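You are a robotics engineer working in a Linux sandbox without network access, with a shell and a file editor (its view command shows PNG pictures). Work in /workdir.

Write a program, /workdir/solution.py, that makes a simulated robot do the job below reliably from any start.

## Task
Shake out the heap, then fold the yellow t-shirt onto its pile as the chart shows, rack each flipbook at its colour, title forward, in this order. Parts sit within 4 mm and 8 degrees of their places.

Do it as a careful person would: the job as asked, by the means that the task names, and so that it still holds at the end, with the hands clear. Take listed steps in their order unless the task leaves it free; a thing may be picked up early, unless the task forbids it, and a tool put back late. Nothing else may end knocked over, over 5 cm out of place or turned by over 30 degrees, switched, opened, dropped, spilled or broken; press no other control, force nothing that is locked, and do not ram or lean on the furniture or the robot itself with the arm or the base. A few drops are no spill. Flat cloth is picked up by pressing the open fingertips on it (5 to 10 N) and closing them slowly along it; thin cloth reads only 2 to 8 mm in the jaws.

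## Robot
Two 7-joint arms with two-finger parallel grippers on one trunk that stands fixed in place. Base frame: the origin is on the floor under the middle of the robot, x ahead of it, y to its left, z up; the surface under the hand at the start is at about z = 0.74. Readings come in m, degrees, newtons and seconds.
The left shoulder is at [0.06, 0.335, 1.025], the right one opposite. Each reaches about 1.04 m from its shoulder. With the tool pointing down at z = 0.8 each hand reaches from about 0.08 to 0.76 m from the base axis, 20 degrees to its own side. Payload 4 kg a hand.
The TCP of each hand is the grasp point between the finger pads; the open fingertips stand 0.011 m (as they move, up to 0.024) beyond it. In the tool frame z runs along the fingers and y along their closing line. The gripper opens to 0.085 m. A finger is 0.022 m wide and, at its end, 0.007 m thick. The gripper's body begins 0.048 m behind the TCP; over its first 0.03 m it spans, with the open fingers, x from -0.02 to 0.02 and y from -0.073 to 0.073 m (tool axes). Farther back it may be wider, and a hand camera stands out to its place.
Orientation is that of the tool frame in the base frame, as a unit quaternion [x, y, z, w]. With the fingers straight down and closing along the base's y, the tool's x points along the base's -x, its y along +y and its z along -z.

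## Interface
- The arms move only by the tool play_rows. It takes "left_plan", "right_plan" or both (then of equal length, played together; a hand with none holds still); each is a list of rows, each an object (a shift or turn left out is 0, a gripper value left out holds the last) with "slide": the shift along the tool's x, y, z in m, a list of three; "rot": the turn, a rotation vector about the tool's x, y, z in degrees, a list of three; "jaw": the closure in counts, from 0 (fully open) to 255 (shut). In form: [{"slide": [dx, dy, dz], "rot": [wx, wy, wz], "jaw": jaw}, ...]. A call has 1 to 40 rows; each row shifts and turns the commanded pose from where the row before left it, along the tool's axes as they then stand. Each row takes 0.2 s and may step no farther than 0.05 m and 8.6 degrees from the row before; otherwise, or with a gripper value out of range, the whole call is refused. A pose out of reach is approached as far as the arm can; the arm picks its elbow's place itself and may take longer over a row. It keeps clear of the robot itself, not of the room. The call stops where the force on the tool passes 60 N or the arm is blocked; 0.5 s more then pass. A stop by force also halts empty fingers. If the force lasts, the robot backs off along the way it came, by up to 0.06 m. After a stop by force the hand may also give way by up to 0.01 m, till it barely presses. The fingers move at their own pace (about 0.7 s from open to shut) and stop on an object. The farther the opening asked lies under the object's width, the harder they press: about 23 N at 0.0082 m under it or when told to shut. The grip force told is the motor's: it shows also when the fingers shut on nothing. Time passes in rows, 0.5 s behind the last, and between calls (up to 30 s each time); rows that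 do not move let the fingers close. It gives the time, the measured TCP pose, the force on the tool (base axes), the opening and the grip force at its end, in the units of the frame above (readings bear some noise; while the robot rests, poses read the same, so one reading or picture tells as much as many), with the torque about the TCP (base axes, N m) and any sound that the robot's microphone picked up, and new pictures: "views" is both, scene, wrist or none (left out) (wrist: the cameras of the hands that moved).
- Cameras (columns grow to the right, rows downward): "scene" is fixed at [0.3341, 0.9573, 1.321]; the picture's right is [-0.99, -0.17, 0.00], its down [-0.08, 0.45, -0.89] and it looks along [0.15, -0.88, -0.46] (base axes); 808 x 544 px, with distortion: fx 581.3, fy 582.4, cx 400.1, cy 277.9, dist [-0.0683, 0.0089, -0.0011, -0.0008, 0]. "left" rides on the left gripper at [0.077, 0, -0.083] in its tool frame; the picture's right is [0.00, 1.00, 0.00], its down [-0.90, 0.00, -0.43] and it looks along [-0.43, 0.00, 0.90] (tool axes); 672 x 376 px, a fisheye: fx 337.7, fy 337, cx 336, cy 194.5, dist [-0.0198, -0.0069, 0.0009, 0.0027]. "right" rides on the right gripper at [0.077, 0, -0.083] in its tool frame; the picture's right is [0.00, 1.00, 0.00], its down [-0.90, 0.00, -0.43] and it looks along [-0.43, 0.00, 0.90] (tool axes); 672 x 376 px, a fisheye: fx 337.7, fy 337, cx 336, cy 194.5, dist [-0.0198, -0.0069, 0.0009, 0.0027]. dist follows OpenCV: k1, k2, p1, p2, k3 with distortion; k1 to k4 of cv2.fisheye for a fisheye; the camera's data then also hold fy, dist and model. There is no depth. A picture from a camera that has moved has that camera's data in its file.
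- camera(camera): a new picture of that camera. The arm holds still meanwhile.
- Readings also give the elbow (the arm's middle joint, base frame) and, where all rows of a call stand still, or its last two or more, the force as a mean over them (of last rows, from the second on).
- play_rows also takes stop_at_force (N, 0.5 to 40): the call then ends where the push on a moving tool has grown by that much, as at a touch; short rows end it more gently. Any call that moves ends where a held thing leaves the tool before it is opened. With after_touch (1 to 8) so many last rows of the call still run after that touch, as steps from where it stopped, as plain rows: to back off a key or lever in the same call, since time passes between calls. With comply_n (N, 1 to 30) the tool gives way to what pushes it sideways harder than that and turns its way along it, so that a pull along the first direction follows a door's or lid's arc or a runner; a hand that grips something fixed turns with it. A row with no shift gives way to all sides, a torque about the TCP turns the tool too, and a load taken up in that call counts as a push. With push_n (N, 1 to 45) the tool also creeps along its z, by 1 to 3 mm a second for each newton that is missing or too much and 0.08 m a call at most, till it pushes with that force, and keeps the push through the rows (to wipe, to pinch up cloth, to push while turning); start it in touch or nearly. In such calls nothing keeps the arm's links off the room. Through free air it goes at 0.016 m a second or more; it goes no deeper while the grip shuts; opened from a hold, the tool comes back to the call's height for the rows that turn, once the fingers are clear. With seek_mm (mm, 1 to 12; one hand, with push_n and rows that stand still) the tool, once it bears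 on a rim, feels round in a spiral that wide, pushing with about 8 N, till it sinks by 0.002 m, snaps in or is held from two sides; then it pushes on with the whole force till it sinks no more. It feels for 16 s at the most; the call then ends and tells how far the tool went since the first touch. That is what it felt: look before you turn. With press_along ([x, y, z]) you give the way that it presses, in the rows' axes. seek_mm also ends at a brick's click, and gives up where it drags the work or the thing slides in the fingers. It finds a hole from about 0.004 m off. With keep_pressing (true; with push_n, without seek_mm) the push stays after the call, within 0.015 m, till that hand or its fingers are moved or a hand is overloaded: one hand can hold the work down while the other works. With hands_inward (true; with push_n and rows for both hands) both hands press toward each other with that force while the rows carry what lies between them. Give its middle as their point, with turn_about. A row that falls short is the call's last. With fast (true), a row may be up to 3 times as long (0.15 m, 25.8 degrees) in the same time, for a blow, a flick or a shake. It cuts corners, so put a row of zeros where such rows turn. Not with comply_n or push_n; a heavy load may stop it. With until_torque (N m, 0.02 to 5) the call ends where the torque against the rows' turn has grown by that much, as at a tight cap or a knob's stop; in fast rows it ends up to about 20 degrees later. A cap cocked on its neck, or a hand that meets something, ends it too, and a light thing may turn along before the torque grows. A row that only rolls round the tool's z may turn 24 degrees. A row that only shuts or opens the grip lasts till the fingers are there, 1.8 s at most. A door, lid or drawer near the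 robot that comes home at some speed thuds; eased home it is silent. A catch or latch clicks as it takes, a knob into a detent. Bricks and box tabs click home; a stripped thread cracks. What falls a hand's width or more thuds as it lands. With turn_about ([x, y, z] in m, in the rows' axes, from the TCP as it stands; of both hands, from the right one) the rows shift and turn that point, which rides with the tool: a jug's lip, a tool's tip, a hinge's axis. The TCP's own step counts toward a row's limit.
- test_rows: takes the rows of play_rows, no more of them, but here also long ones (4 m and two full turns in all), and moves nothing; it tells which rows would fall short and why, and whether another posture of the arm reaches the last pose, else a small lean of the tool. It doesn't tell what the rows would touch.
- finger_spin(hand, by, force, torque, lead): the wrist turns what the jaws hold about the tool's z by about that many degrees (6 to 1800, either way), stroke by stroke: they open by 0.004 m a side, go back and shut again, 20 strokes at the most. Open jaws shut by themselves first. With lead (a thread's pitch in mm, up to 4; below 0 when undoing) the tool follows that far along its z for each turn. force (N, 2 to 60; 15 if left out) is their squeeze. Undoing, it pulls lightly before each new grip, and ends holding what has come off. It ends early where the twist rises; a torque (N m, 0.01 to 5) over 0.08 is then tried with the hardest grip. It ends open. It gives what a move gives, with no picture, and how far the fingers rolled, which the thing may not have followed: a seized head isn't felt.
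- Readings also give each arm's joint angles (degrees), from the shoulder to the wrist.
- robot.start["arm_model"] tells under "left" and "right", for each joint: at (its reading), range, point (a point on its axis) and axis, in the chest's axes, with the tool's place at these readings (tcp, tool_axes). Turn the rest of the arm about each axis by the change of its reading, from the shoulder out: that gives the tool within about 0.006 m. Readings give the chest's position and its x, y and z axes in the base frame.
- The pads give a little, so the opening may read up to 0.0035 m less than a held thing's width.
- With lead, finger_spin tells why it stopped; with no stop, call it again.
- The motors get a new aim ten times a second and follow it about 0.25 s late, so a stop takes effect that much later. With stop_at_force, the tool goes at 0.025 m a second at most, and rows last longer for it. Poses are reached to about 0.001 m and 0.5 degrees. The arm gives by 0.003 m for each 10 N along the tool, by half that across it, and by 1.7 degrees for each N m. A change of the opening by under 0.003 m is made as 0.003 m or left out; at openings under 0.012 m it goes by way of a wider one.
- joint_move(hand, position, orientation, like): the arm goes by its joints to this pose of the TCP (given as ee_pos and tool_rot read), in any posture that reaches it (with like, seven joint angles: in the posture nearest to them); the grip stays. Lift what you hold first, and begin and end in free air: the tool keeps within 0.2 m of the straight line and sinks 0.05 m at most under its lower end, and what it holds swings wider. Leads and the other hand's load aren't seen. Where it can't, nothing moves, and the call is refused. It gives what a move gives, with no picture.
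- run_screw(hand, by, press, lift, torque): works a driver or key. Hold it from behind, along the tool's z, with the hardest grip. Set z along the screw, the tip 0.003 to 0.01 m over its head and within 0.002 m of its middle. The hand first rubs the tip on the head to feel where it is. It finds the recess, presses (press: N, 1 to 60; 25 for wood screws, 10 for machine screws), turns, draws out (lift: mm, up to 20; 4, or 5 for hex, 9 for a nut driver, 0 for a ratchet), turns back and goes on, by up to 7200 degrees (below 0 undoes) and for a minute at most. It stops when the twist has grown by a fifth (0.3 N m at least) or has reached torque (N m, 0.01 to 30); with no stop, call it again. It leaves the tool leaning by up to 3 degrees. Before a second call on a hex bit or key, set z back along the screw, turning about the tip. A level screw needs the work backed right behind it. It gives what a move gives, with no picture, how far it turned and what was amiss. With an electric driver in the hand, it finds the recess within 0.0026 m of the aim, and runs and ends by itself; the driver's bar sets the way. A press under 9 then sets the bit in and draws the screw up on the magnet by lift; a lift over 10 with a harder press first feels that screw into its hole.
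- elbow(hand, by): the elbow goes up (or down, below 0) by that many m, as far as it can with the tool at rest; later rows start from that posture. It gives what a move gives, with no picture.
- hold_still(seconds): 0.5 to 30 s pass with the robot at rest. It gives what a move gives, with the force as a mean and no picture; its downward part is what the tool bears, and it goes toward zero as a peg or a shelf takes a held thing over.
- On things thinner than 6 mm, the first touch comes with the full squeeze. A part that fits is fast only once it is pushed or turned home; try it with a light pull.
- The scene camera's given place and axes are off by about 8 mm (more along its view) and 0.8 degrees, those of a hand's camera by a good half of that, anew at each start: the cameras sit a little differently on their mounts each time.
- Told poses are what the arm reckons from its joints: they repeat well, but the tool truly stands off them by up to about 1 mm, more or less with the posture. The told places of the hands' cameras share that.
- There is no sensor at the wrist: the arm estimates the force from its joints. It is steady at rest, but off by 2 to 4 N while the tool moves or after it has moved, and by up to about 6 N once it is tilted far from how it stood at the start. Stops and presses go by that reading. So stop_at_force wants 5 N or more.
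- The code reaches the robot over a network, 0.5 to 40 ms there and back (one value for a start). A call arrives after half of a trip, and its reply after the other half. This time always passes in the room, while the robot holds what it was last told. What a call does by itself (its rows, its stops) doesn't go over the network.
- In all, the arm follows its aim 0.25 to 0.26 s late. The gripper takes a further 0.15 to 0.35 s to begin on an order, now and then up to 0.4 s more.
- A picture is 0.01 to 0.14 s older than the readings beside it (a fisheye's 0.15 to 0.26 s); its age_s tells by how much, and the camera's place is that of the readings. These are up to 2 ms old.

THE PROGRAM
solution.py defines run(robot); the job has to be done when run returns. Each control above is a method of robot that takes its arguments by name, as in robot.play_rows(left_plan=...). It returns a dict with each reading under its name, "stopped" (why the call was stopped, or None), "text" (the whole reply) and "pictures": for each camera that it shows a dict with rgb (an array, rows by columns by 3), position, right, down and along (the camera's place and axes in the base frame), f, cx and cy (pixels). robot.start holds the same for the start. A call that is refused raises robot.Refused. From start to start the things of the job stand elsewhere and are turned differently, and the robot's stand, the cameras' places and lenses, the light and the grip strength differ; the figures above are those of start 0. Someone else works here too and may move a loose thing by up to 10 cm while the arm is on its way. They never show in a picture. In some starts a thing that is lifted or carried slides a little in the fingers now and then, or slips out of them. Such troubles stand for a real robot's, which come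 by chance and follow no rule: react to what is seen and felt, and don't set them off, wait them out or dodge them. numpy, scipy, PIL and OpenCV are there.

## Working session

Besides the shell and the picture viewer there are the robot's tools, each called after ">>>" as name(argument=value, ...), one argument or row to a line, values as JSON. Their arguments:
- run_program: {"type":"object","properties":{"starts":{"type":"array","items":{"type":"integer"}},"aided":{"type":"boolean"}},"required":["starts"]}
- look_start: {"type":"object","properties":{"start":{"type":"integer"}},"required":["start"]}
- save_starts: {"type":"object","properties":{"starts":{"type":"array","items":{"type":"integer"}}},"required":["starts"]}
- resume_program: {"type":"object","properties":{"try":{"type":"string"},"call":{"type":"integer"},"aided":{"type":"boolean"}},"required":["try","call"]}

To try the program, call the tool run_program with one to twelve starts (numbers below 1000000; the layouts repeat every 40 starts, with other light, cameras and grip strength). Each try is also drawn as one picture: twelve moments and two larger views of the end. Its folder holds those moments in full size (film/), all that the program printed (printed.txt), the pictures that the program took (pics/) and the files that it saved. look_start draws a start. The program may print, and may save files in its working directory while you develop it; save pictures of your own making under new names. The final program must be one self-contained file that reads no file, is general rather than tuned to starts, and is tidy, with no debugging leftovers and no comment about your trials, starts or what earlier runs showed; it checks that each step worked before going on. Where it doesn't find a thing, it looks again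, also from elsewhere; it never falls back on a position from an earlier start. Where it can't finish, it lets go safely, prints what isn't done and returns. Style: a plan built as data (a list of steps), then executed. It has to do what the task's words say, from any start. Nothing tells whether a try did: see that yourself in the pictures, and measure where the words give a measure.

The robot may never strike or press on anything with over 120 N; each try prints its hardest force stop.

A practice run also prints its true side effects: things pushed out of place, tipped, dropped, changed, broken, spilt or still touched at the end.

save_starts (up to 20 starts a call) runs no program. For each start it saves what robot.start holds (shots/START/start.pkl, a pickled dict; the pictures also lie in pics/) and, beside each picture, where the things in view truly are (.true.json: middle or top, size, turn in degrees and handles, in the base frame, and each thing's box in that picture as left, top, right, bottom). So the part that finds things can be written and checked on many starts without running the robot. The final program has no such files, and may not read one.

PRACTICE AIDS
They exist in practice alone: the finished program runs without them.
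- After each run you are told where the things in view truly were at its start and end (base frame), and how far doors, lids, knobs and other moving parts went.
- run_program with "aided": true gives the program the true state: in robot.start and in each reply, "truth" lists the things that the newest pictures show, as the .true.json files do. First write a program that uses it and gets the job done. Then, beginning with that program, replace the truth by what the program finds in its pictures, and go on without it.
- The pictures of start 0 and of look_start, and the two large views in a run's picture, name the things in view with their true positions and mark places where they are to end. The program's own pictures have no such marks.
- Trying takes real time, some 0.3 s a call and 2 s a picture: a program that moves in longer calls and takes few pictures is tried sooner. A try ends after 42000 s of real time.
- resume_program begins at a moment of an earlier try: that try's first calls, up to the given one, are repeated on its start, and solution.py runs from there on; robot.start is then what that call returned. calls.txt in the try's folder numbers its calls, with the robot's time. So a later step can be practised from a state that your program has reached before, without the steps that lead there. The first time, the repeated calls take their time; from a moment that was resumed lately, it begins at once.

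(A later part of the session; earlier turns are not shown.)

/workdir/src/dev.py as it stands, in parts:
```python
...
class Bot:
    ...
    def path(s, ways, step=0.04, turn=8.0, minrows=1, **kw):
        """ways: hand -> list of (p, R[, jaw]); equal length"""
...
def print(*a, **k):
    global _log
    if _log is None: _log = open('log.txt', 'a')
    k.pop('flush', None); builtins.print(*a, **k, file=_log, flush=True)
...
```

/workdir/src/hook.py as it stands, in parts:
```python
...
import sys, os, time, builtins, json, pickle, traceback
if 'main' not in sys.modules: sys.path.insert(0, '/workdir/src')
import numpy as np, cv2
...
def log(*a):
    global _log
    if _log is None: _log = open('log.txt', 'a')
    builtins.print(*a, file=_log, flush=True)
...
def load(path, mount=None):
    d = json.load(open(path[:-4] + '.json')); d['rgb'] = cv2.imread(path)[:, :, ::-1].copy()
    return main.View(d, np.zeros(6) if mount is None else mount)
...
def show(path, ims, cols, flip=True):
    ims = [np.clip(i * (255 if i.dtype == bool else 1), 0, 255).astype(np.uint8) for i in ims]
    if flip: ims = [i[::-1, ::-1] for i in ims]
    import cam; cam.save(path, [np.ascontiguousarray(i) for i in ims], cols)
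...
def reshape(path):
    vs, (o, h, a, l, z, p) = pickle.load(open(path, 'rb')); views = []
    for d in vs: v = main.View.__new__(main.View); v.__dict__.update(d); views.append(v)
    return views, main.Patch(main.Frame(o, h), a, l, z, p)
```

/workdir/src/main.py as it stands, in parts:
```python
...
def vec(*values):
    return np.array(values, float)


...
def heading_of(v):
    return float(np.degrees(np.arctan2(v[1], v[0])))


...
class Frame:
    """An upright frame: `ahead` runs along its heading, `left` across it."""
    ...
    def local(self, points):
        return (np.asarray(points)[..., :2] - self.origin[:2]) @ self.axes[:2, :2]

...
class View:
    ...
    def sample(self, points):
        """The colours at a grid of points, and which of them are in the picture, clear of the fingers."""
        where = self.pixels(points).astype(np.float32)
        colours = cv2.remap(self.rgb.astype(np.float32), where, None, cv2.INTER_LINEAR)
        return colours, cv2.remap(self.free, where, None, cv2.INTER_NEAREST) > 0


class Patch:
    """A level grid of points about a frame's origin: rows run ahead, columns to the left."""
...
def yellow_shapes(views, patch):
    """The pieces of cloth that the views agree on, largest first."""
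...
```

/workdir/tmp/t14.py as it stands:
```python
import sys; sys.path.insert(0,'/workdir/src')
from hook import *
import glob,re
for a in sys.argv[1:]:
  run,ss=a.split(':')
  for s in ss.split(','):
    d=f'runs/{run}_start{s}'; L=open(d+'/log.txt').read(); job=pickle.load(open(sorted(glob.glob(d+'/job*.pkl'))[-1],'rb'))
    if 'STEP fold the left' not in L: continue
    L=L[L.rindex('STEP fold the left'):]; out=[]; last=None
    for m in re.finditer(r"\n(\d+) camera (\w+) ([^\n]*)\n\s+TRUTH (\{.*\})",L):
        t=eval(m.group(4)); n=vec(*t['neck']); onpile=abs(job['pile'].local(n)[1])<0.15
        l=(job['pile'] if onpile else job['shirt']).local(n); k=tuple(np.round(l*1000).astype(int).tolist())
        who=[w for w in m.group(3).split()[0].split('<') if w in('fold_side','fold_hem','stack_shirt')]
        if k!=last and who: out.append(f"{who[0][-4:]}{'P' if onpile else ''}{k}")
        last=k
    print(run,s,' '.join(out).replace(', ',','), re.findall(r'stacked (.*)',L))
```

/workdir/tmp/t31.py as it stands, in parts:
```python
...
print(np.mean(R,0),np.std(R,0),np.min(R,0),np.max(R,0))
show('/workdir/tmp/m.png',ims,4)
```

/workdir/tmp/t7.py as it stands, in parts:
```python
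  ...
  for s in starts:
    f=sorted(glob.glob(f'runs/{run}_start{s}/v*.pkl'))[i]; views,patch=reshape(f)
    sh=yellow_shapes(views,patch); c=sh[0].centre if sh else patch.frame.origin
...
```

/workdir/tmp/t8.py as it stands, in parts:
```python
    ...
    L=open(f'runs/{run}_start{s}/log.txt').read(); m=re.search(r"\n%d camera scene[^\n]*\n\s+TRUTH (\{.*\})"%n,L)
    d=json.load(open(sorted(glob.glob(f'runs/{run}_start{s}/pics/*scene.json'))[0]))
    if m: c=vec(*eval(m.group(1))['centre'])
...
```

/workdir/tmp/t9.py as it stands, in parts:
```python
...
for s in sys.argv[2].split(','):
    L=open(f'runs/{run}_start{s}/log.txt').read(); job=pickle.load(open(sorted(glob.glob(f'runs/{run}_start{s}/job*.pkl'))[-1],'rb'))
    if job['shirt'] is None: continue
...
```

```bash
cd /workdir && for d in runs/026_start{51,54,60,64,65,71,73,74,77}; do echo $d; grep -h "^packet\|^stacked\|^pile\|^edges" $d/log.txt; grep TRUTH $d/log.txt | tail -1; done
```

```text
runs/026_start51
pile [ 0.4104 -0.4927  0.    ] 0.0 0.21800000000000008 0.18200000000000005
edges 1 0.197 [0.082 0.086 0.081 0.065 0.052] 0.086
edges -1 0.197 [0.072 0.073 0.079 0.073 0.067] 0.079
packet [ 0.4105 -0.1006  0.    ] 0.808243566387552 0.20696366986691772 0.16426580366107169 0.9060785207823603
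stacked [-0.115 -0.084] [0.115 0.089]
       TRUTH {'centre': [0.395, -0.49, 0.805], 'corners': [[0.305, -0.413, 0.805], [0.302, -0.57, 0.803], [0.514, -0.574, 0.792], [0.517, -0.43, 0.797]], 'top_z': 0.826, 'own_corners': [[0.488, -0.44, 0.792], [0.465, -0.513, 0.797], [0.413, -0.539, 0.812], [0.416, -0.434, 0.811]], 'lies_open': 0.25, 'neck': [0.514, -0.51, 0.792]}
runs/026_start54
pile [ 0.5211 -0.3452  0.    ] -1.5 0.21900000000000008 0.18200000000000005
edges 1 0.171 [0.091 0.091 0.089 0.074 0.052] 0.092
edges -1 0.191 [0.071 0.074 0.073 0.067 0.059] 0.075
packet [0.5109 0.0223 0.    ] 0.028444791722263885 0.21400593109094468 0.1660267881266811 0.9357536929318288
stacked [-0.124 -0.099] [0.115 0.096]
       TRUTH {'centre': [0.504, -0.346, 0.804], 'corners': [[0.4, -0.273, 0.807], [0.411, -0.417, 0.814], [0.618, -0.446, 0.796], [0.606, -0.25, 0.791]], 'top_z': 0.824, 'own_corners': [[0.581, -0.314, 0.792], [0.57, -0.373, 0.795], [0.551, -0.398, 0.806], [0.549, -0.316, 0.802]], 'lies_open': 0.29, 'neck': [0.625, -0.338, 0.792]}
runs/026_start60
pile [ 0.6123 -0.5025  0.    ] 3.0 0.21900000000000008 0.18300000000000005
edges 1 0.167 [0.096 0.106 0.086 0.069 0.054] 0.108
edges -1 0.197 [0.089 0.085 0.079 0.073 0.067] 0.089
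packet [ 0.5571 -0.1373  0.    ] 0.03785369869656341 0.21200259641888597 0.18600392343647404 0.9094847912572572
stacked [-0.117 -0.107] [0.115 0.095]
       TRUTH {'centre': [0.601, -0.506, 0.804], 'corners': [[0.511, -0.423, 0.817], [0.51, -0.592, 0.814], [0.706, -0.606, 0.792], [0.716, -0.434, 0.8]], 'top_z': 0.825, 'own_corners': [[0.689, -0.462, 0.794], [0.675, -0.56, 0.798], [0.615, -0.553, 0.813], [0.625, -0.436, 0.809]], 'lies_open': 0.28, 'neck': [0.717, -0.522, 0.792]}
runs/026_start64
pile [ 0.3529 -0.0769  0.    ] 0.0 0.219 0.182
edges 1 0.188 [0.083 0.08  0.084 0.085 0.075] 0.084
edges -1 0.195 [0.078 0.083 0.074 0.064 0.053] 0.083
packet [0.3606 0.2649 0.    ] 1.628958941548507 0.21561912925850413 0.1714756606216859 0.8985911676212139
stacked [-0.121 -0.085] [0.116 0.086]
       TRUTH {'centre': [0.34, -0.08, 0.806], 'corners': [[0.246, 0.001, 0.801], [0.246, -0.159, 0.817], [0.471, -0.151, 0.795], [0.45, 0.003, 0.792]], 'top_z': 0.828, 'own_corners': [[0.406, -0.024, 0.796], [0.406, -0.134, 0.801], [0.355, -0.127, 0.813], [0.351, -0.022, 0.81]], 'lies_open': 0.27, 'neck': [0.465, -0.084, 0.793]}
runs/026_start65
pile [ 0.4029 -0.545   0.    ] 5.0 0.21968619433167463 0.18276614199778568
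edges 1 0.185 [0.086 0.087 0.083 0.069 0.063] 0.089
edges -1 0.18 [0.087 0.085 0.08  0.062 0.05 ] 0.087
packet [ 0.3636 -0.1477  0.    ] -1.520827353336788 0.22139099248913985 0.17284178302277337 0.9356703411508481
stacked [-0.118 -0.096] [0.116 0.09 ]
       TRUTH {'centre': [0.391, -0.549, 0.805], 'corners': [[0.288, -0.473, 0.806], [0.304, -0.636, 0.804], [0.511, -0.63, 0.789], [0.501, -0.455, 0.791]], 'top_z': 0.831, 'own_corners': [[0.441, -0.549, 0.798], [0.453, -0.578, 0.793], [0.428, -0.594, 0.809], [0.418, -0.492, 0.802]], 'lies_open': 0.29, 'neck': [0.515, -0.542, 0.792]}
runs/026_start71
pile [ 0.5829 -0.5003  0.    ] -1.0 0.2200000000000001 0.18200000000000005
edges 1 0.202 [0.076 0.078 0.082 0.065 0.049] 0.082
edges -1 0.202 [0.086 0.079 0.077 0.074 0.069] 0.088
packet [ 0.5591 -0.1011  0.    ] -1.8833306567977983 0.2208941479001223 0.16089950320334967 0.9236459094836522
stacked [-0.118 -0.095] [0.115 0.091]
       TRUTH {'centre': [0.571, -0.502, 0.804], 'corners': [[0.474, -0.575, 0.814], [0.683, -0.597, 0.789], [0.701, -0.437, 0.797], [0.479, -0.418, 0.812]], 'top_z': 0.826, 'own_corners': [[0.653, -0.456, 0.795], [0.618, -0.541, 0.798], [0.585, -0.545, 0.804], [0.631, -0.479, 0.793]], 'lies_open': 0.27, 'neck': [0.696, -0.514, 0.792]}
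runs/026_start73
pile [ 0.4392 -0.5214  0.    ] 3.5 0.21900000000000008 0.18100000000000005
edges 1 0.177 [0.089 0.087 0.08  0.064 0.051] 0.089
edges -1 0.174 [0.087 0.09  0.09  0.079 0.059] 0.092
packet [ 0.4115 -0.1901  0.    ] -1.2033476384436252 0.21468335359475932 0.17870025240783358 0.9333757817527274
stacked [-0.123 -0.089] [0.111 0.098]
       TRUTH {'centre': [0.421, -0.52, 0.804], 'corners': [[0.319, -0.45, 0.809], [0.336, -0.614, 0.805], [0.542, -0.595, 0.796], [0.529, -0.419, 0.798]], 'top_z': 0.826, 'own_corners': [[0.486, -0.495, 0.799], [0.475, -0.547, 0.804], [0.451, -0.576, 0.805], [0.451, -0.455, 0.806]], 'lies_open': 0.28, 'neck': [0.541, -0.508, 0.794]}
runs/026_start74
pile [ 0.4364 -0.5936  0.    ] 2.5 0.21876477122809584 0.18180108621671498
edges 1 0.191 [0.083 0.084 0.085 0.073 0.053] 0.086
edges -1 0.208 [0.085 0.087 0.089 0.087 0.077] 0.089
packet [ 0.4168 -0.2023  0.    ] -3.4200313221481236 0.21889232278148885 0.18087253322175517 0.896149486318039
stacked [-0.116 -0.1  ] [0.129 0.101]
       TRUTH {'centre': [0.428, -0.587, 0.804], 'corners': [[0.322, -0.514, 0.813], [0.338, -0.681, 0.809], [0.557, -0.665, 0.796], [0.542, -0.487, 0.785]], 'top_z': 0.824, 'own_corners': [[0.479, -0.578, 0.798], [0.481, -0.667, 0.793], [0.481, -0.616, 0.799], [0.445, -0.534, 0.804]], 'lies_open': 0.3, 'neck': [0.555, -0.556, 0.786]}
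runs/026_start77
pile [0.3686 0.0056 0.    ] 0.0 0.21999999999999997 0.182
edges 1 0.188 [0.077 0.065 0.061 0.07  0.072] 0.077
edges -1 0.203 [0.088 0.086 0.08  0.07  0.05 ] 0.092
packet [0.379  0.3518 0.    ] 4.717174731302842 0.22664794193206 0.16768177014158386 0.9171490427808238
stacked [-0.119 -0.1  ] [0.119 0.093]
       TRUTH {'centre': [0.363, 0.001, 0.803], 'corners': [[0.256, 0.075, 0.809], [0.264, -0.071, 0.805], [0.475, -0.091, 0.793], [0.472, 0.102, 0.792]], 'top_z': 0.823, 'own_corners': [[0.416, 0.015, 0.795], [0.437, -0.055, 0.795], [0.407, -0.042, 0.798], [0.388, 0.034, 0.805]], 'lies_open': 0.28, 'neck': [0.482, 0.024, 0.792]}
```

```bash
cd /workdir && cat > tmp/t33.py <<'EOF'
"""final stacks in the pile's frame, with the packet before: run starts"""
import sys; sys.path.insert(0,'/workdir/src')
from hook import *
import glob
run=sys.argv[1]; starts=sys.argv[2].split(','); rows=[[],[]]
def enh(im):
    g=im.mean(2); im=im+1.5*(g-cv2.GaussianBlur(g,(0,0),4))[...,None]
    return np.clip(im*min(1,215/np.percentile(im[...,0],70)),0,255).astype(np.uint8)[::-1,::-1].copy()
for s in starts:
    d=f'runs/{run}_start{s}'; job=pickle.load(open(sorted(glob.glob(d+'/job*.pkl'))[-1],'rb'))
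    fs=sorted(glob.glob(d+'/v*.pkl'))
    views,patch=reshape(fs[-2]); sh=yellow_shapes(views,patch)[0]
    im=enh(views[0].sample(Patch(Frame(sh.centre,job['shirt'].heading+180),0.135,0.115,patch.z,0.00095).points)[0]); cv2.putText(im,s,(3,14),0,0.5,(255,0,0),1); rows[0].append(im)
    views,patch=reshape(fs[-1])
    im=enh(views[0].sample(Patch(job['pile'],0.135,0.115,patch.z,0.00095).points)[0])
    h,w=im.shape[:2]; a,b=0.1095/0.00095,0.091/0.00095
    cv2.rectangle(im,(int(w/2-b),int(h/2-a)),(int(w/2+b),int(h/2+a)),(0,0,255),1); rows[1].append(im)
n=int(sys.argv[3]) if len(sys.argv)>3 else len(starts); ims=[]
blank=np.zeros_like(rows[0][0])
for i in range(0,len(starts),n):
    for r in rows: ims+=(r[i:i+n]+[blank]*n)[:n]
show('tmp/m.png',ims,n,flip=False)
EOF
python3 tmp/t33.py 026 51,54,60,64,65,71,73,74,77 5
```

```text
(no output)
```

View /workdir/tmp/m.png

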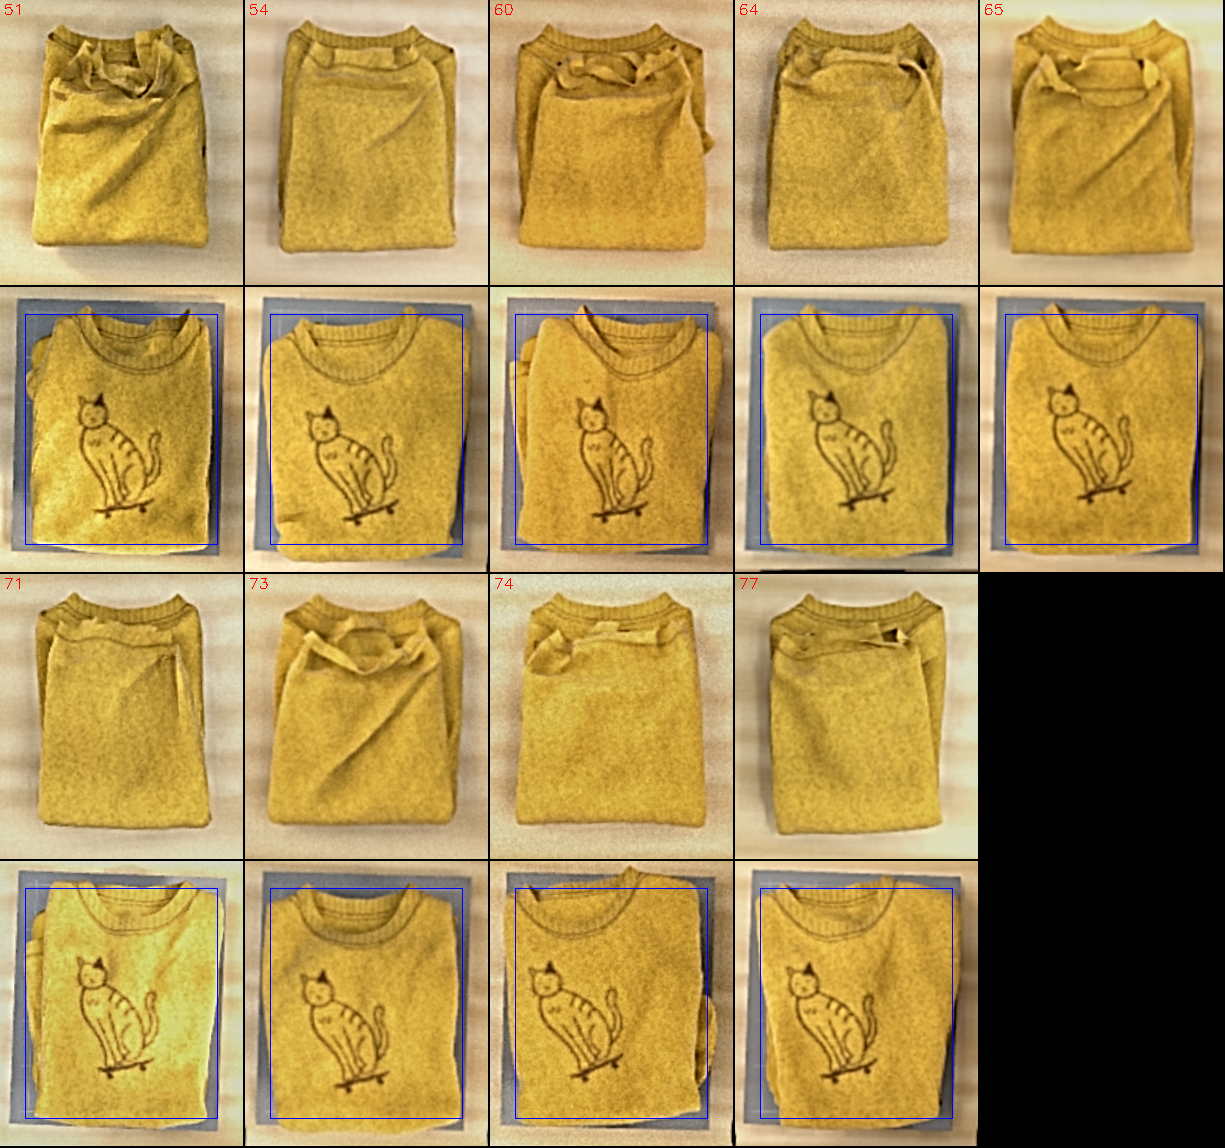

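```bash
cd /workdir && sed -i "s#sorted(glob.glob(f'runs/{run}_start{s}/pics/\*scene.json'))\[0\]#f'shots/{int(s)%40}/pics/000_scene.json'#" tmp/t8.py && python3 tmp/t8.py 026 74,60,77,64 stack_shirt_pinch,stack_shirt_carry,stack_shirt_release 0.22 320 && for s in 74 60 77; do echo == $s; sed -n '/^STEP turn the/,/^STEP pat the middle/p' runs/026_start$s/log.txt | grep -v "camera\|hold_still" | cut -c1-250 | sed 's/.corners.*neck/neck/' | tail -22; done
```

```text
== 74
       l [ 0.5191 -0.1354  0.7718] F [-0.3, -0.2, 3.4] op 0.0387 0.6 q [30, 55, -8, 80, -32, 34, 85]
       r [ 0.5096 -0.2811  0.7701] F [0.1, 1.3, 3.6] op 0.0384 1.3 q [-14, 45, -6, 106, -33, 38, 124]
170 play_rows  jaws<pinch<stack_shirt<execute<run t 328.0 real 59  
       l [ 0.52   -0.1365  0.7741] F [-0.6, -0.7, 6.2] op 0.0077 31.9 q [29, 55, -9, 80, -32, 34, 85]
       r [ 0.5103 -0.2813  0.7707] F [0.8, 0.2, 5.0] op 0.0032 31.6 q [-14, 45, -6, 106, -34, 37, 124]
       TRUTH {'centre': [0.442, -0.204, 0.753], 'corners': [[0.323, -0.277, 0.748], [0.523, -0.292, 0.749], [0.523, -0.125, 0.743], [0.332, -0.121, 0.749]], 'top_z': 0.78, 'own_corners': [[0.36, -0.19, 0.747], [0.357, -0.279, 0.758], [0.43, -0.237, 0
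172 play_rows  follow<carry<stack_shirt<execute<run t 333.2 real 328  
       l [ 0.5623 -0.5041  1.0495] F [-0.6, -1.9, 0.3] op 0.0067 31.9 q [52, 65, -10, 35, -35, 15, 70]
       r [ 0.5709 -0.6583  1.0529] F [0.8, 1.9, -1.6] op 0.0032 32.1 q [-41, 47, 6, 38, -23, 100, 136]
       TRUTH {'centre': [0.577, -0.586, 0.948], 'corners': [[0.518, -0.67, 0.87], [0.579, -0.675, 1.025], [0.651, -0.574, 0.84], [0.568, -0.501, 1.035]], 'top_z': 1.059, 'own_corners': [[0.551, -0.574, 0.874], [0.563, -0.67, 0.862], [0.563, -0.627, 0
174 play_rows  follow<stack_shirt<execute<run t 336.1 real 278  
       l [ 0.3399 -0.5197  0.8315] F [-0.4, -1.4, 3.7] op 0.0067 31.5 q [71, 70, 10, 40, -33, 32, 39]
       r [ 0.3478 -0.6722  0.8287] F [1.9, 0.9, -1.9] op 0.0032 31.8 q [-53, 47, 9, 83, -19, 73, 162]
175 play_rows  jaws<release<stack_shirt<execute<run t 338.2 real 171  
       l [ 0.3385 -0.5197  0.8282] F [-2.2, -1.1, 0.5] op 0.0317 0.1 q [71, 71, 10, 39, -33, 33, 38]
       r [ 0.3479 -0.6722  0.8288] F [1.1, -0.2, -2.2] op 0.032 0.0 q [-53, 47, 9, 82, -18, 74, 162]
176 play_rows  follow<release<stack_shirt<execute<run t 340.6 real 66  
       l [ 0.3251 -0.5134  0.933 ] F [-2.6, -1.5, 0.3] op 0.0848 0.1 q [73, 61, 11, 43, -30, 36, 35]
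       r [ 0.3359 -0.6775  0.9352] F [0.2, 1.2, -1.3] op 0.0848 0.1 q [-53, 39, 11, 76, -17, 87, 160]
       TRUTH {'centre': [0.427, -0.588, 0.807], 'corners': [[0.327, -0.514, 0.807], [0.339, -0.683, 0.808], [0.55, -0.671, 0.792], [0.537, -0.488, 0.79]], 'top_z': 0.833, 'own_corners': [[0.475, -0.577, 0.809], [0.478, -0.668, 0.793], [0.482, -0.622,
       TRUTH {'centre': [0.427, -0.588, 0.807], 'corners': [[0.327, -0.514, 0.807], [0.339, -0.683, 0.808], [0.55, -0.671, 0.792], [0.537, -0.488, 0.79]], 'top_z': 0.833, 'own_corners': [[0.475, -0.577, 0.809], [0.478, -0.668, 0.793], [0.482, -0.622,
STEP pat the middle flat 178
== 60
       l [ 0.6508 -0.0669  0.7726] F [0.7, -0.4, 6.2] op 0.0391 1.2 q [22, 63, -2, 59, -32, 50, 86]
       r [ 0.652  -0.2073  0.7711] F [-1.7, -0.7, 6.0] op 0.0388 0.5 q [-2, 57, -2, 73, -28, 54, 108]
166 play_rows  jaws<pinch<stack_shirt<execute<run t 305.5 real 60  
       l [ 0.6506 -0.067   0.7742] F [-0.4, 0.3, 8.0] op 0.0061 42.0 q [22, 63, -2, 59, -32, 50, 86]
       r [ 0.6532 -0.2073  0.7723] F [-0.9, -0.1, 7.2] op 0.0065 42.1 q [-2, 57, -2, 73, -28, 54, 108]
       TRUTH {'centre': [0.58, -0.139, 0.754], 'corners': [[0.479, -0.058, 0.752], [0.479, -0.236, 0.745], [0.656, -0.225, 0.753], [0.655, -0.05, 0.74]], 'top_z': 0.79, 'own_corners': [[0.492, -0.134, 0.745], [0.505, -0.18, 0.75], [0.588, -0.182, 0.7
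168 play_rows  follow<carry<stack_shirt<execute<run t 310.1 real 201  
       l [ 0.7271 -0.4177  1.0383] F [-0.3, -0.5, 1.4] op 0.0051 41.2 q [46, 70, 0, 27, -32, 12, 71]
       r [ 0.7378 -0.5632  1.0443] F [-1.3, 0.9, 1.6] op 0.0061 42.0 q [-30, 51, 0, 35, -26, 82, 130]
       TRUTH {'centre': [0.751, -0.496, 0.943], 'corners': [[0.708, -0.57, 0.883], [0.785, -0.586, 0.839], [0.79, -0.421, 0.867], [0.727, -0.41, 0.861]], 'top_z': 1.048, 'own_corners': [[0.744, -0.465, 0.849], [0.751, -0.546, 0.851], [0.758, -0.546, 
170 play_rows  follow<stack_shirt<execute<run t 312.8 real 325  
       l [ 0.5199 -0.4303  0.8297] F [3.2, -0.4, 4.2] op 0.0051 42.1 q [54, 71, 2, 39, -32, 34, 56]
       r [ 0.529  -0.5782  0.8298] F [0.7, -0.1, 2.2] op 0.0061 42.7 q [-37, 53, 4, 70, -22, 75, 141]
171 play_rows  jaws<release<stack_shirt<execute<run t 314.1 real 126  
       l [ 0.519  -0.4302  0.8275] F [0.5, 0.2, 1.5] op 0.0319 0.0 q [54, 71, 2, 39, -32, 34, 56]
       r [ 0.5287 -0.5786  0.829 ] F [0.0, 0.2, 0.5] op 0.0319 0.0 q [-37, 53, 4, 69, -21, 76, 141]
172 play_rows  follow<release<stack_shirt<execute<run t 316.2 real 85  
       l [ 0.5061 -0.4247  0.9327] F [0.3, -0.7, 3.1] op 0.0847 0.0 q [55, 61, 3, 43, -31, 37, 53]
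       r [ 0.5174 -0.5843  0.9346] F [-1.5, -1.0, 0.8] op 0.0851 0.2 q [-37, 46, 5, 63, -21, 88, 138]
       TRUTH {'centre': [0.602, -0.506, 0.806], 'corners': [[0.507, -0.431, 0.801], [0.512, -0.591, 0.806], [0.707, -0.605, 0.791], [0.713, -0.433, 0.798]], 'top_z': 0.83, 'own_corners': [[0.688, -0.461, 0.795], [0.675, -0.56, 0.799], [0.619, -0.555,
       TRUTH {'centre': [0.602, -0.506, 0.806], 'corners': [[0.507, -0.431, 0.801], [0.512, -0.591, 0.806], [0.707, -0.605, 0.791], [0.713, -0.433, 0.798]], 'top_z': 0.83, 'own_corners': [[0.688, -0.461, 0.795], [0.675, -0.56, 0.799], [0.619, -0.555,
STEP pat the middle flat 174
== 77
       l [0.4728 0.42   0.7705] F [1.1, -1.3, 5.6] op 0.039 1.1 q [-33, 47, -3, 103, -32, 48, 140]
       r [0.4859 0.2974 0.7734] F [1.0, -2.4, 6.8] op 0.039 0.8 q [47, 66, -5, 51, -18, 47, 57]
187 play_rows  jaws<pinch<stack_shirt<execute<run t 373.0 real 59  
       l [0.473  0.4201 0.7717] F [1.1, -1.6, 7.3] op 0.0058 39.8 q [-33, 47, -3, 103, -32, 48, 140]
       r [0.4855 0.2984 0.7751] F [-0.4, -0.1, 8.3] op 0.0038 39.7 q [47, 66, -5, 51, -18, 47, 56]
       TRUTH {'centre': [0.399, 0.349, 0.755], 'corners': [[0.282, 0.432, 0.744], [0.292, 0.271, 0.747], [0.49, 0.281, 0.741], [0.474, 0.427, 0.745]], 'top_z': 0.791, 'own_corners': [[0.326, 0.321, 0.761], [0.316, 0.331, 0.749], [0.398, 0.317, 0.758]
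189 play_rows  follow<carry<stack_shirt<execute<run t 377.9 real 188  
       l [0.5081 0.0709 1.0631] F [2.3, -3.3, -1.4] op 0.0058 40.2 q [2, 23, -19, 82, -20, 68, 78]
       r [ 0.5064 -0.0571  1.0616] F [1.2, 0.7, 1.2] op 0.0038 40.0 q [20, 23, 2, 80, -25, 72, 79]
       TRUTH {'centre': [0.502, 0.003, 0.943], 'corners': [[0.447, 0.074, 0.886], [0.463, -0.073, 0.875], [0.523, -0.085, 0.84], [0.499, 0.1, 0.861]], 'top_z': 1.059, 'own_corners': [[0.483, 0.017, 0.867], [0.487, -0.049, 0.851], [0.492, -0.041, 0.90
191 play_rows  follow<stack_shirt<execute<run t 381.0 real 282  
       l [0.2739 0.0695 0.8303] F [1.9, -3.1, 1.9] op 0.0058 40.1 q [2, 29, -37, 139, -44, 7, 99]
       r [ 0.2732 -0.0566  0.8303] F [3.0, 1.3, 4.1] op 0.0038 39.3 q [9, 27, -33, 139, -66, 5, 118]
192 play_rows  jaws<release<stack_shirt<execute<run t 383.1 real 199  
       l [0.273  0.0684 0.8295] F [1.3, -1.8, 1.3] op 0.0317 0.0 q [2, 29, -37, 138, -44, 8, 99]
       r [ 0.2724 -0.0558  0.8289] F [2.4, -1.3, 0.1] op 0.032 0.1 q [9, 27, -33, 139, -65, 5, 117]
193 play_rows  follow<release<stack_shirt<execute<run t 385.6 real 58  
       l [0.2615 0.0732 0.9343] F [2.2, -3.1, 0.1] op 0.0848 0.0 q [4, 6, -28, 132, -34, 36, 83]
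       r [ 0.2604 -0.0608  0.9349] F [-1.2, 0.0, 0.3] op 0.0851 0.1 q [34, 4, -1, 132, -36, 35, 83]
       TRUTH {'centre': [0.361, 0.001, 0.805], 'corners': [[0.258, 0.074, 0.81], [0.27, -0.076, 0.798], [0.469, -0.094, 0.793], [0.469, 0.103, 0.794]], 'top_z': 0.826, 'own_corners': [[0.415, 0.016, 0.794], [0.436, -0.057, 0.795], [0.405, -0.044, 0.7
       TRUTH {'centre': [0.361, 0.001, 0.805], 'corners': [[0.258, 0.074, 0.81], [0.27, -0.076, 0.798], [0.469, -0.094, 0.793], [0.469, 0.103, 0.794]], 'top_z': 0.826, 'own_corners': [[0.415, 0.016, 0.794], [0.436, -0.057, 0.795], [0.405, -0.044, 0.7
STEP pat the middle flat 195
```

View /workdir/tmp/m.png

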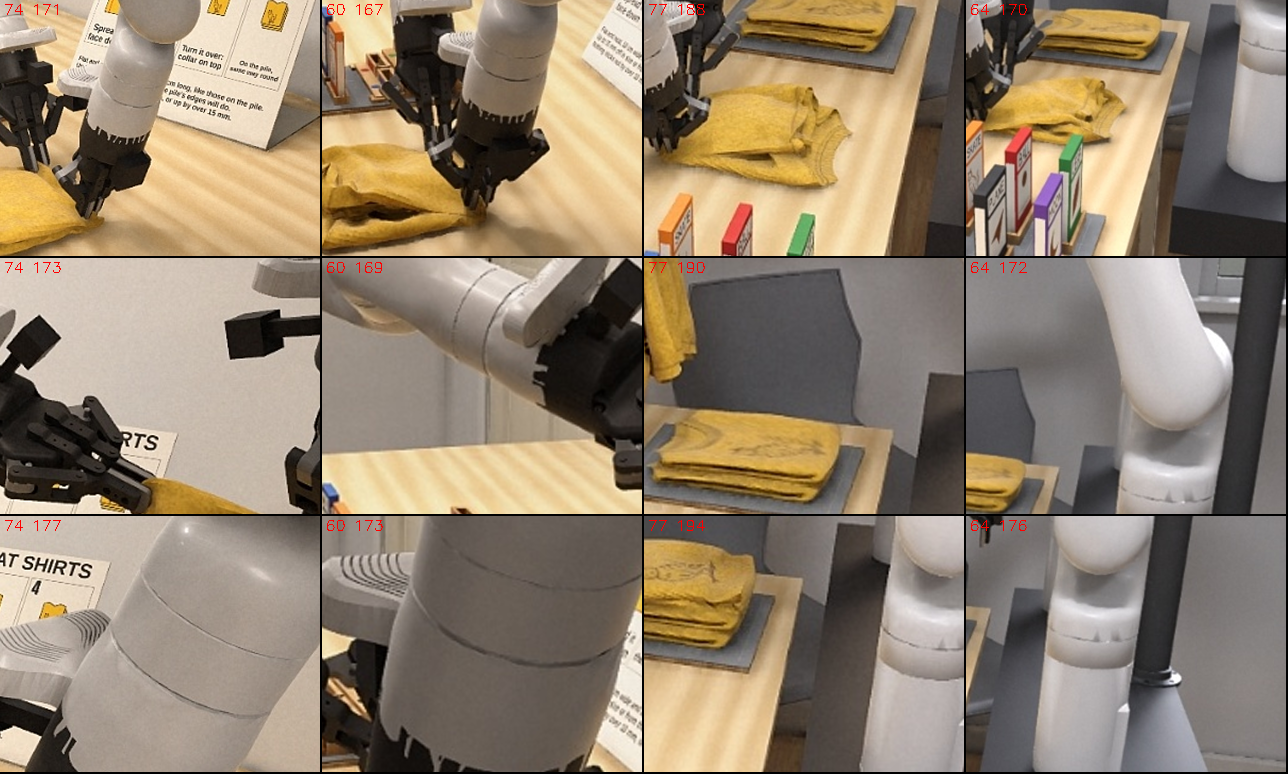

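```bash
cd /workdir && python3 tmp/t14.py 026:51,54,60,64,65,71,73,74,77 025:4,10,12 | cut -c1-330; python3 - <<'EOF'
import sys,re,glob,pickle; sys.path.insert(0,'/workdir/src')
from hook import *
for s in (51,54,60,64,65,71,73,74,77):
    d=f'runs/026_start{s}'; L=open(d+'/log.txt').read(); job=pickle.load(open(sorted(glob.glob(d+'/job*.pkl'))[-1],'rb'))
    L=L[L.rindex('STEP turn the'):L.index('STEP pat the middle')]
    T=[eval(m) for m in re.findall(r"TRUTH (\{.*\})",L)]
    op=re.findall(r"op ([\d.]+) ([\d.]+) q",L[L.index('follow<carry<stack'):])[:2]
    H=[vec(*map(float,m.split())) for m in re.findall(r"\n\s+[lr] \[(.*?)\] F",L[L.index('jaws<pinch<stack'):])[:2]]
    mid=Frame((H[0]+H[1])/2,heading_of(H[0]-H[1])-90)
    hang=[t for t in T if t['top_z']>1][0]
    print(s,op,'neck in grip frame',mid.local(T[1]['neck']),'hang',job['pile'].local(hang['neck']),hang['neck'][2],'end',job['pile'].local(T[-1]['neck']))
EOF
```

```text
026 51 side(-9,3) side(-5,11) side(-5,10) side(-2,3) side(-2,4) _hem(6,3) _hem(7,2) hirt(15,-3) hirtP(141,-4) hirtP(94,-19) ['[-0.115 -0.084] [0.115 0.089]']
026 54 side(-5,8) side(-4,12) side(0,-3) _hem(5,-2) hirt(13,3) hirtP(150,-1) hirtP(99,7) ['[-0.124 -0.099] [0.115 0.096]']
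026 60 side(-6,-1) side(-3,3) side(0,0) _hem(5,-1) _hem(6,-2) hirt(18,-5) hirtP(148,-9) hirtP(100,-24) ['[-0.117 -0.107] [0.115 0.095]']
026 64 side(-5,-6) side(-3,3) side(-1,-1) _hem(5,2) _hem(5,1) hirt(12,4) hirtP(143,7) hirtP(101,-5) ['[-0.121 -0.085] [0.116 0.086]']
026 65 side(-1,3) side(1,6) side(1,7) side(5,-2) side(4,-1) _hem(5,-1) hirt(13,-3) hirtP(116,-3) hirtP(106,-9) ['[-0.118 -0.096] [0.116 0.09 ]']
026 71 side(-8,-13) side(-4,1) side(-5,0) side(-5,-2) side(-6,2) _hem(2,1) hirt(14,4) hirtP(184,9) hirtP(108,-15) ['[-0.118 -0.095] [0.115 0.091]']
026 73 side(-4,1) side(-2,4) side(2,-2) side(1,-1) _hem(6,1) hirt(15,1) hirtP(171,-1) hirtP(96,8) ['[-0.123 -0.089] [0.111 0.098]']
026 74 side(-5,7) side(-1,14) side(-1,13) side(0,-1) side(0,0) _hem(4,0) _hem(4,1) hirt(14,3) hirtP(212,1) hirtP(115,33) ['[-0.116 -0.1  ] [0.129 0.101]']
026 77 side(-1,10) side(2,13) side(1,12) side(-1,11) side(0,2) side(1,2) _hem(5,1) hirt(15,10) hirtP(150,25) hirtP(107,19) ['[-0.119 -0.1  ] [0.119 0.093]']
025 4 side(8,3) side(15,12) side(14,11) side(15,-5) _hem(22,-2) hirt(31,-4) hirtP(147,-6) hirtP(108,-16) ['[-0.111 -0.105] [0.122 0.096]']
025 10 side(12,-4) side(14,-1) side(17,-6) _hem(24,-7) hirt(35,1) hirtP(145,7) hirtP(102,-4) ['[-0.116 -0.093] [0.114 0.09 ]']
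025 12 side(13,7) side(19,16) side(17,16) side(19,12) _hem(28,13) _hem(30,16) hirt(39,23) hirtP(129,33) hirtP(99,32) ['[-0.113 -0.088] [0.111 0.099]']
51 [('0.0056', '28.5'), ('0.0065', '28.3')] neck in grip frame [-0.1779 -0.0136] hang [ 0.1406 -0.0043] 0.822 end [ 0.0936 -0.0193]
54 [('0.0076', '27.1'), ('0.006', '26.7')] neck in grip frame [-0.186   0.0027] hang [ 0.15   -0.0009] 0.823 end [0.0987 0.0068]
60 [('0.0051', '41.2'), ('0.0061', '42.0')] neck in grip frame [-0.1812 -0.0155] hang [ 0.1484 -0.0092] 0.829 end [ 0.0996 -0.0237]
64 [('0.0039', '40.3'), ('0.0055', '39.8')] neck in grip frame [-0.1874  0.0069] hang [0.1431 0.0069] 0.817 end [ 0.1011 -0.0051]
65 [('0.0056', '39.7'), ('0.0048', '39.8')] neck in grip frame [-0.1939 -0.0021] hang [ 0.1163 -0.0031] 0.834 end [ 0.1057 -0.0092]
71 [('0.0052', '30.9'), ('0.006', '30.5')] neck in grip frame [-0.1927  0.0019] hang [0.1839 0.0086] 0.832 end [ 0.1083 -0.0148]
73 [('0.0055', '38.8'), ('0.0065', '39.0')] neck in grip frame [-0.1865  0.0048] hang [ 0.1711 -0.001 ] 0.832 end [0.0964 0.0076]
74 [('0.0067', '31.9'), ('0.0032', '32.1')] neck in grip frame [-0.1925 -0.001 ] hang [0.2118 0.0014] 0.839 end [0.1151 0.0326]
77 [('0.0058', '40.2'), ('0.0038', '40.0')] neck in grip frame [-0.196   0.0219] hang [0.1504 0.0254] 0.824 end [0.1074 0.0194]
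```

```bash
cd /workdir && cat src/dry.py; python3 - <<'EOF'
import sys,re,glob,pickle; sys.path.insert(0,'/workdir/src')
from hook import *
for s in (51,54,60,64,65,71,73,74,77):
    d=f'runs/026_start{s}'; L=open(d+'/log.txt').read(); jobs=sorted(glob.glob(d+'/job*.pkl')); job=pickle.load(open(jobs[-1],'rb'))
    L=L[L.rindex('STEP turn the'):L.index('STEP pat the middle')]
    T=[eval(m) for m in re.findall(r"TRUTH (\{.*\})",L)]
    H=[vec(*map(float,m.split())) for m in re.findall(r"\n\s+[lr] \[(.*?)\] F",L[L.index('jaws<pinch<stack'):])[:2]]
    mid=Frame((H[0]+H[1])/2,heading_of(H[0]-H[1])-90)
    print(s,'true',mid.local(T[0]['neck']),'est',mid.local(job['shirt'].origin),mid.heading,job['shirt'].heading)
EOF
timeout 500 python3 tmp/t6.py 2>&1 | cut -c1-200
```

```text
"""dry run: synthetic shapes"""
from hook import *
def poly(frame, pts):
    return [frame.point(a, l) for a, l in pts]
def mirror(h): return h + [(a, -l) for a, l in h[::-1]]
def states(job):
    w = job.work
    heap = Frame(job.last_seen, 45)
    S = {}
    S['heap'] = poly(heap, [(0.085*np.cos(t), 0.11*np.sin(t)) for t in np.linspace(0, 2*np.pi, 30)])
    S['strip'] = poly(w, [(0.37,-0.27),(0.45,-0.1),(0.36,0.14),(0.34,0.14),(0.28,-0.1),(0.35,-0.27)])
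    S['D'] = poly(w, [(0.08,0.21),(0.28,0.07),(0.3,0.1),(0.4,0.09),(0.35,-0.13),(0.28,-0.22),(0.08,-0.22),(0.1,0)])
    S['M'] = poly(w, [(a,-l) for a,l in [(0.08,0.21),(0.28,0.07),(0.3,0.1),(0.4,0.09),(0.35,-0.13),(0.28,-0.22),(0.08,-0.22),(0.1,0)]])
    S['S'] = poly(w, mirror([(0.09,0.2),(0.12,0.2),(0.16,0.155),(0.385,0.155)]))
    S['ear'] = poly(w, [(0.09,0.2),(0.12,0.2),(0.16,0.155),(0.34,0.155),(0.385,0.11),(0.385,-0.155),(0.16,-0.155),(0.12,-0.2),(0.09,-0.2)])
    f = w.moved(0.01, 0, 2)
    half = [(0.012,0),(0,.051),(.048,.142),(.09,.195),(.17,.205),(.19,.155),(.425,.153)]
    S['flat'] = poly(f, mirror(half))
    def one(h,s=0.088): return [(0.012,0),(0,.051),(.02,.085),(0.1,0.088),(0.13,s),(0.16,0.088),(.3,.08),(.425,h)]
    def two(a, b): return poly(f, a + [(x, -y) for x, y in b[::-1]])
    S['l0'], S['l1'], S['l2'] = two(one(0.11,0.14), half), two(one(0.11), half), two(one(0.058), half)
    S['r0'], S['r1'], S['r2'] = two(one(0.058), one(0.11,0.14)), two(one(0.058), one(0.11)), two(one(0.058), one(0.058))
    S['packet'] = poly(f, mirror([(0,.053),(.02,.086),(.215,.086)]))
    S['stacked'] = poly(job.pile, mirror([(-.112,.09),(.112,.09)]))
    return S
def fake(job, order):
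    S = states(job); now = [0]
    def shapes(views, patch):
        l = patch.frame.local(np.array(S[order[now[0]]]))
        cells = np.stack([(l[:,1]-patch.left[0])/patch.pitch, (l[:,0]-patch.ahead[0])/patch.pitch], 1)
        m = np.zeros(patch.points.shape[:2], np.uint8); cv2.fillPoly(m, [np.round(cells).astype(np.int32)], 1)
        return [Shape(patch, m > 0, views)] if m.any() else []
    main.yellow_shapes = shapes; main.has_cloth = lambda job, hand: True; main.shows_print = lambda *a: False
    if not hasattr(main, 'real_pinch'): main.real_pinch = main.pinch
    def pinch(job, grips, *a, **k):
        main.real_pinch(job, grips, *a, **k); now[0] += 1
    main.pinch = pinch
ORDER = os.environ.get('ORDER', 'heap strip S flat l2 r2 packet stacked').split()
51 true [-0.1869 -0.0094] est [-0.1934 -0.0112] 0.8171585609099026 1.808243566387552
54 true [-0.1943 -0.0019] est [-0.1993  0.0003] 3.110840653490783 1.0284447917222639
60 true [-0.1932 -0.0123] est [-0.1992 -0.0105] 1.0616676909439065 1.5378536986965634
64 true [-0.1945  0.0042] est [-0.1996  0.003 ] 2.166685258714054 0.6289589415485071
65 true [-0.202  -0.0001] est [-0.2065  0.0004] -0.29189737023658324 -0.02082735333678795
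71 true [-0.2046 -0.0009] est [-0.2064 -0.0021] -3.5678882378397674 -2.8833306567977983
73 true [-0.1955  0.0048] est [-0.2014  0.004 ] -0.1608298358718514 0.7966523615563748
74 true [-0.2024 -0.0036] est [-0.206  -0.0043] -3.8324582253537045 -2.4200313221481236
77 true [-0.207  0.013] est [-0.2118  0.0121] 5.864375665652133 4.217174731302842
0 ok [0.12, 0.057, 0.01, 0.048, 0.575] [[(-18, 20), (22, 36)], [(22, 20), (-18, 20)]] [('left', 'carry<fold_hem'), ('right', 'carry<fold_hem'), ('left', 'release<fold_hem'), ('right', 'release<fold_he
1 ok [0.121, 0.054, 0.01, 0.048, 0.576] [[(-18, 20), (30, 46)], [(22, 20), (-26, 42)]] [('left', 'carry<fold_hem'), ('right', 'carry<fold_hem'), ('left', 'release<fold_hem'), ('right', 'release<fold_h
2 ok [0.12, 0.044, 0.01, 0.048, 0.558] [[(-24, 20), (22, 15)], [(22, 11), (-18, 35)]] [('right', 'carry<fold_hem'), ('right', 'release<fold_hem')]
3 ok [0.12, 0.063, 0.01, 0.048, 0.576] [[(-18, 20), (22, 21)], [(22, 20), (-18, 33)]] [('left', 'carry<fold_hem'), ('right', 'carry<fold_hem'), ('left', 'release<fold_hem'), ('right', 'release<fold_he
4 ok [0.121, 0.065, 0.01, 0.048, 0.569] [[(-18, 20), (22, 15)], [(22, 20), (-26, 38)]] [('right', 'carry<fold_hem'), ('right', 'release<fold_hem')]
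5 ok [0.12, 0.057, 0.01, 0.048, 0.576] [[(-18, 20), (22, 35)], [(22, 20), (-18, 35)]] [('left', 'carry<fold_hem'), ('right', 'carry<fold_hem'), ('right', 'release<fold_hem')]
6 ok [0.119, 0.095, 0.01, 0.048, 0.576] [[(-18, 20), (22, 21)], [(22, 20), (-18, 18)]] [('left', 'carry<fold_hem'), ('left', 'release<fold_hem'), ('right', 'release<fold_hem')]
7 ok [0.121, 0.074, 0.01, 0.048, 0.576] [[(-18, 20), (22, 15)], [(22, 20), (-18, 29)]] [('right', 'carry<fold_hem')]
8 ok [0.122, 0.066, 0.01, 0.048, 0.576] [[(-18, 20), (22, 15)], [(22, 20), (-18, 32)]] [('right', 'carry<fold_hem')]
9 ok [0.12, 0.044, 0.01, 0.048, 0.561] [[(-24, 20), (22, 15)], [(22, 11), (-18, 35)]] [('right', 'carry<fold_hem'), ('right', 'release<fold_hem')]
10 ok [0.12, 0.063, 0.01, 0.048, 0.576] [[(-18, 20), (22, 21)], [(22, 20), (-18, 33)]] [('left', 'carry<fold_hem'), ('right', 'carry<fold_hem'), ('left', 'release<fold_hem'), ('right', 'release<fold_h
11 ok [0.122, 0.066, 0.01, 0.048, 0.576] [[(-18, 20), (22, 15)], [(22, 20), (-18, 32)]] [('right', 'carry<fold_hem')]
12 ok [0.119, 0.094, 0.01, 0.048, 0.576] [[(-18, 20), (22, 23)], [(22, 20), (-18, 16)]] [('left', 'carry<fold_hem'), ('left', 'release<fold_hem'), ('right', 'release<fold_hem')]
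13 ok [0.12, 0.063, 0.01, 0.048, 0.576] [[(-18, 20), (22, 22)], [(22, 20), (-18, 33)]] [('left', 'carry<fold_hem'), ('right', 'carry<fold_hem'), ('left', 'release<fold_hem'), ('right', 'release<fold_h
14 ok [0.12, 0.057, 0.01, 0.048, 0.576] [[(-18, 20), (22, 37)], [(22, 20), (-18, 33)]] [('left', 'carry<fold_hem'), ('right', 'carry<fold_hem'), ('right', 'release<fold_hem'), ('left', 'release<fold_h
15 ok [0.121, 0.05, 0.01, 0.048, 0.576] [[(-18, 20), (22, 38)], [(22, 20), (-34, 50)]] [('left', 'carry<fold_hem'), ('right', 'carry<fold_hem'), ('left', 'release<fold_hem'), ('right', 'release<fold_h
16 ok [0.12, 0.063, 0.01, 0.048, 0.576] [[(-18, 20), (22, 22)], [(22, 20), (-18, 33)]] [('left', 'carry<fold_hem'), ('right', 'carry<fold_hem'), ('left', 'release<fold_hem'), ('right', 'release<fold_h
17 ok [0.12, 0.066, 0.01, 0.048, 0.576] [[(-18, 20), (22, 23)], [(22, 20), (-18, 32)]] [('left', 'carry<fold_hem'), ('right', 'carry<fold_hem'), ('left', 'release<fold_hem'), ('right', 'release<fold_h
18 turn the shirt over onto its pile the left hand cannot reach [ 0.63 -0.66  1.03] [0.144, 0.041, 0.016] [[(-27, 20), (22, 15)], [(-64, 55), (12, 25)]]
19 ok [0.122, 0.056, 0.01, 0.048, 0.574] [[(-18, 20), (22, 21)], [(22, 20), (-34, 55)]] [('right', 'carry<fold_hem'), ('left', 'carry<fold_hem'), ('left', 'release<fold_hem'), ('right', 'release<fold_
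20 ok [0.128, 0.054, 0.01, 0.048, 0.573] [[(-18, 20), (22, 29)], [(-48, 40), (12, 25)]] [('right', 'carry<fold_hem'), ('right', 'release<fold_hem')]
21 ok [0.119, 0.061, 0.01, 0.048, 0.565] [[(-20, 20), (22, 15)], [(22, 11), (-18, 29)]] [('right', 'carry<fold_hem'), ('right', 'release<fold_hem')]
22 ok [0.12, 0.077, 0.01, 0.048, 0.567] [[(-18, 20), (22, 31)], [(22, 20), (-18, 23)]] [('left', 'carry<fold_hem'), ('right', 'carry<fold_hem'), ('left', 'release<fold_hem'), ('right', 'release<fold_h
23 ok [0.12, 0.063, 0.01, 0.048, 0.576] [[(-18, 20), (22, 22)], [(22, 20), (-18, 33)]] [('left', 'carry<fold_hem'), ('right', 'carry<fold_hem'), ('left', 'release<fold_hem'), ('right', 'release<fold_h
24 ok [0.126, 0.053, 0.01, 0.033, 0.373] [[(68, 40), (-8, 25)], [(32, 20), (-18, 15)]] [('left', 'carry<fold_hem'), ('left', 'release<fold_hem')]
25 ok [0.12, 0.047, 0.01, 0.048, 0.556] [[(-23, 20), (22, 15)], [(22, 11), (-18, 34)]] [('right', 'carry<fold_hem'), ('right', 'release<fold_hem')]
26 ok [0.12, 0.057, 0.01, 0.048, 0.576] [[(-18, 20), (22, 35)], [(22, 20), (-18, 35)]] [('left', 'carry<fold_hem'), ('right', 'carry<fold_hem'), ('right', 'release<fold_hem')]
27 ok [0.12, 0.066, 0.01, 0.048, 0.576] [[(-18, 20), (22, 22)], [(22, 20), (-18, 32)]] [('left', 'carry<fold_hem'), ('right', 'carry<fold_hem'), ('left', 'release<fold_hem'), ('right', 'release<fold_h
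28 ok [0.12, 0.052, 0.01, 0.048, 0.575] [[(-18, 20), (22, 40)], [(22, 20), (-18, 31)]] [('left', 'carry<fold_hem'), ('right', 'carry<fold_hem'), ('right', 'release<fold_hem'), ('left', 'release<fold_h
29 ok [0.121, 0.049, 0.01, 0.048, 0.574] [[(-18, 20), (22, 15)], [(22, 20), (-26, 47)]] [('right', 'carry<fold_hem'), ('right', 'release<fold_hem')]
30 ok [0.122, 0.066, 0.01, 0.048, 0.576] [[(-18, 20), (22, 15)], [(22, 20), (-18, 32)]] [('right', 'carry<fold_hem')]
31 ok [0.126, 0.064, 0.01, 0.048, 0.575] [[(-18, 20), (22, 33)], [(-46, 40), (12, 25)]] [('right', 'carry<fold_hem'), ('right', 'release<fold_hem')]
32 ok [0.102, 0.097, 0.01, 0.048, 0.576] [[(-18, 20), (22, 20)], [(22, 20), (-18, 18)]] [('left', 'carry<fold_hem'), ('right', 'release<fold_hem')]
33 ok [0.121, 0.055, 0.01, 0.048, 0.546] [[(-18, 20), (22, 15)], [(22, 20), (-26, 43)]] [('right', 'carry<fold_hem'), ('right', 'release<fold_hem')]
34 ok [0.122, 0.069, 0.01, 0.048, 0.544] [[(-21, 20), (22, 15)], [(22, 20), (-34, 47)]] [('right', 'carry<fold_hem'), ('right', 'release<fold_hem')]
35 ok [0.121, 0.06, 0.01, 0.048, 0.576] [[(-18, 20), (30, 41)], [(22, 20), (-18, 29)]] [('left', 'carry<fold_hem'), ('right', 'carry<fold_hem'), ('right', 'release<fold_hem'), ('left', 'release<fold_h
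36 ok [0.12, 0.063, 0.01, 0.048, 0.576] [[(-18, 20), (22, 22)], [(22, 20), (-18, 33)]] [('left', 'carry<fold_hem'), ('right', 'carry<fold_hem'), ('left', 'release<fold_hem'), ('right', 'release<fold_h
37 ok [0.119, 0.034, 0.01, 0.047, 0.31] [[(71, 48), (-8, 25)], [(39, 20), (-18, 15)]] [('left', 'carry<fold_hem')]
38 ok [0.12, 0.063, 0.01, 0.048, 0.576] [[(-18, 20), (22, 22)], [(22, 20), (-18, 33)]] [('left', 'carry<fold_hem'), ('right', 'carry<fold_hem'), ('left', 'release<fold_hem'), ('right', 'release<fold_h
39 ok [0.118, 0.077, 0.01, 0.048, 0.543] [[(-18, 10), (22, 24)], [(22, 20), (-18, 15)]] [('left', 'carry<fold_hem'), ('left', 'release<fold_hem')]
```

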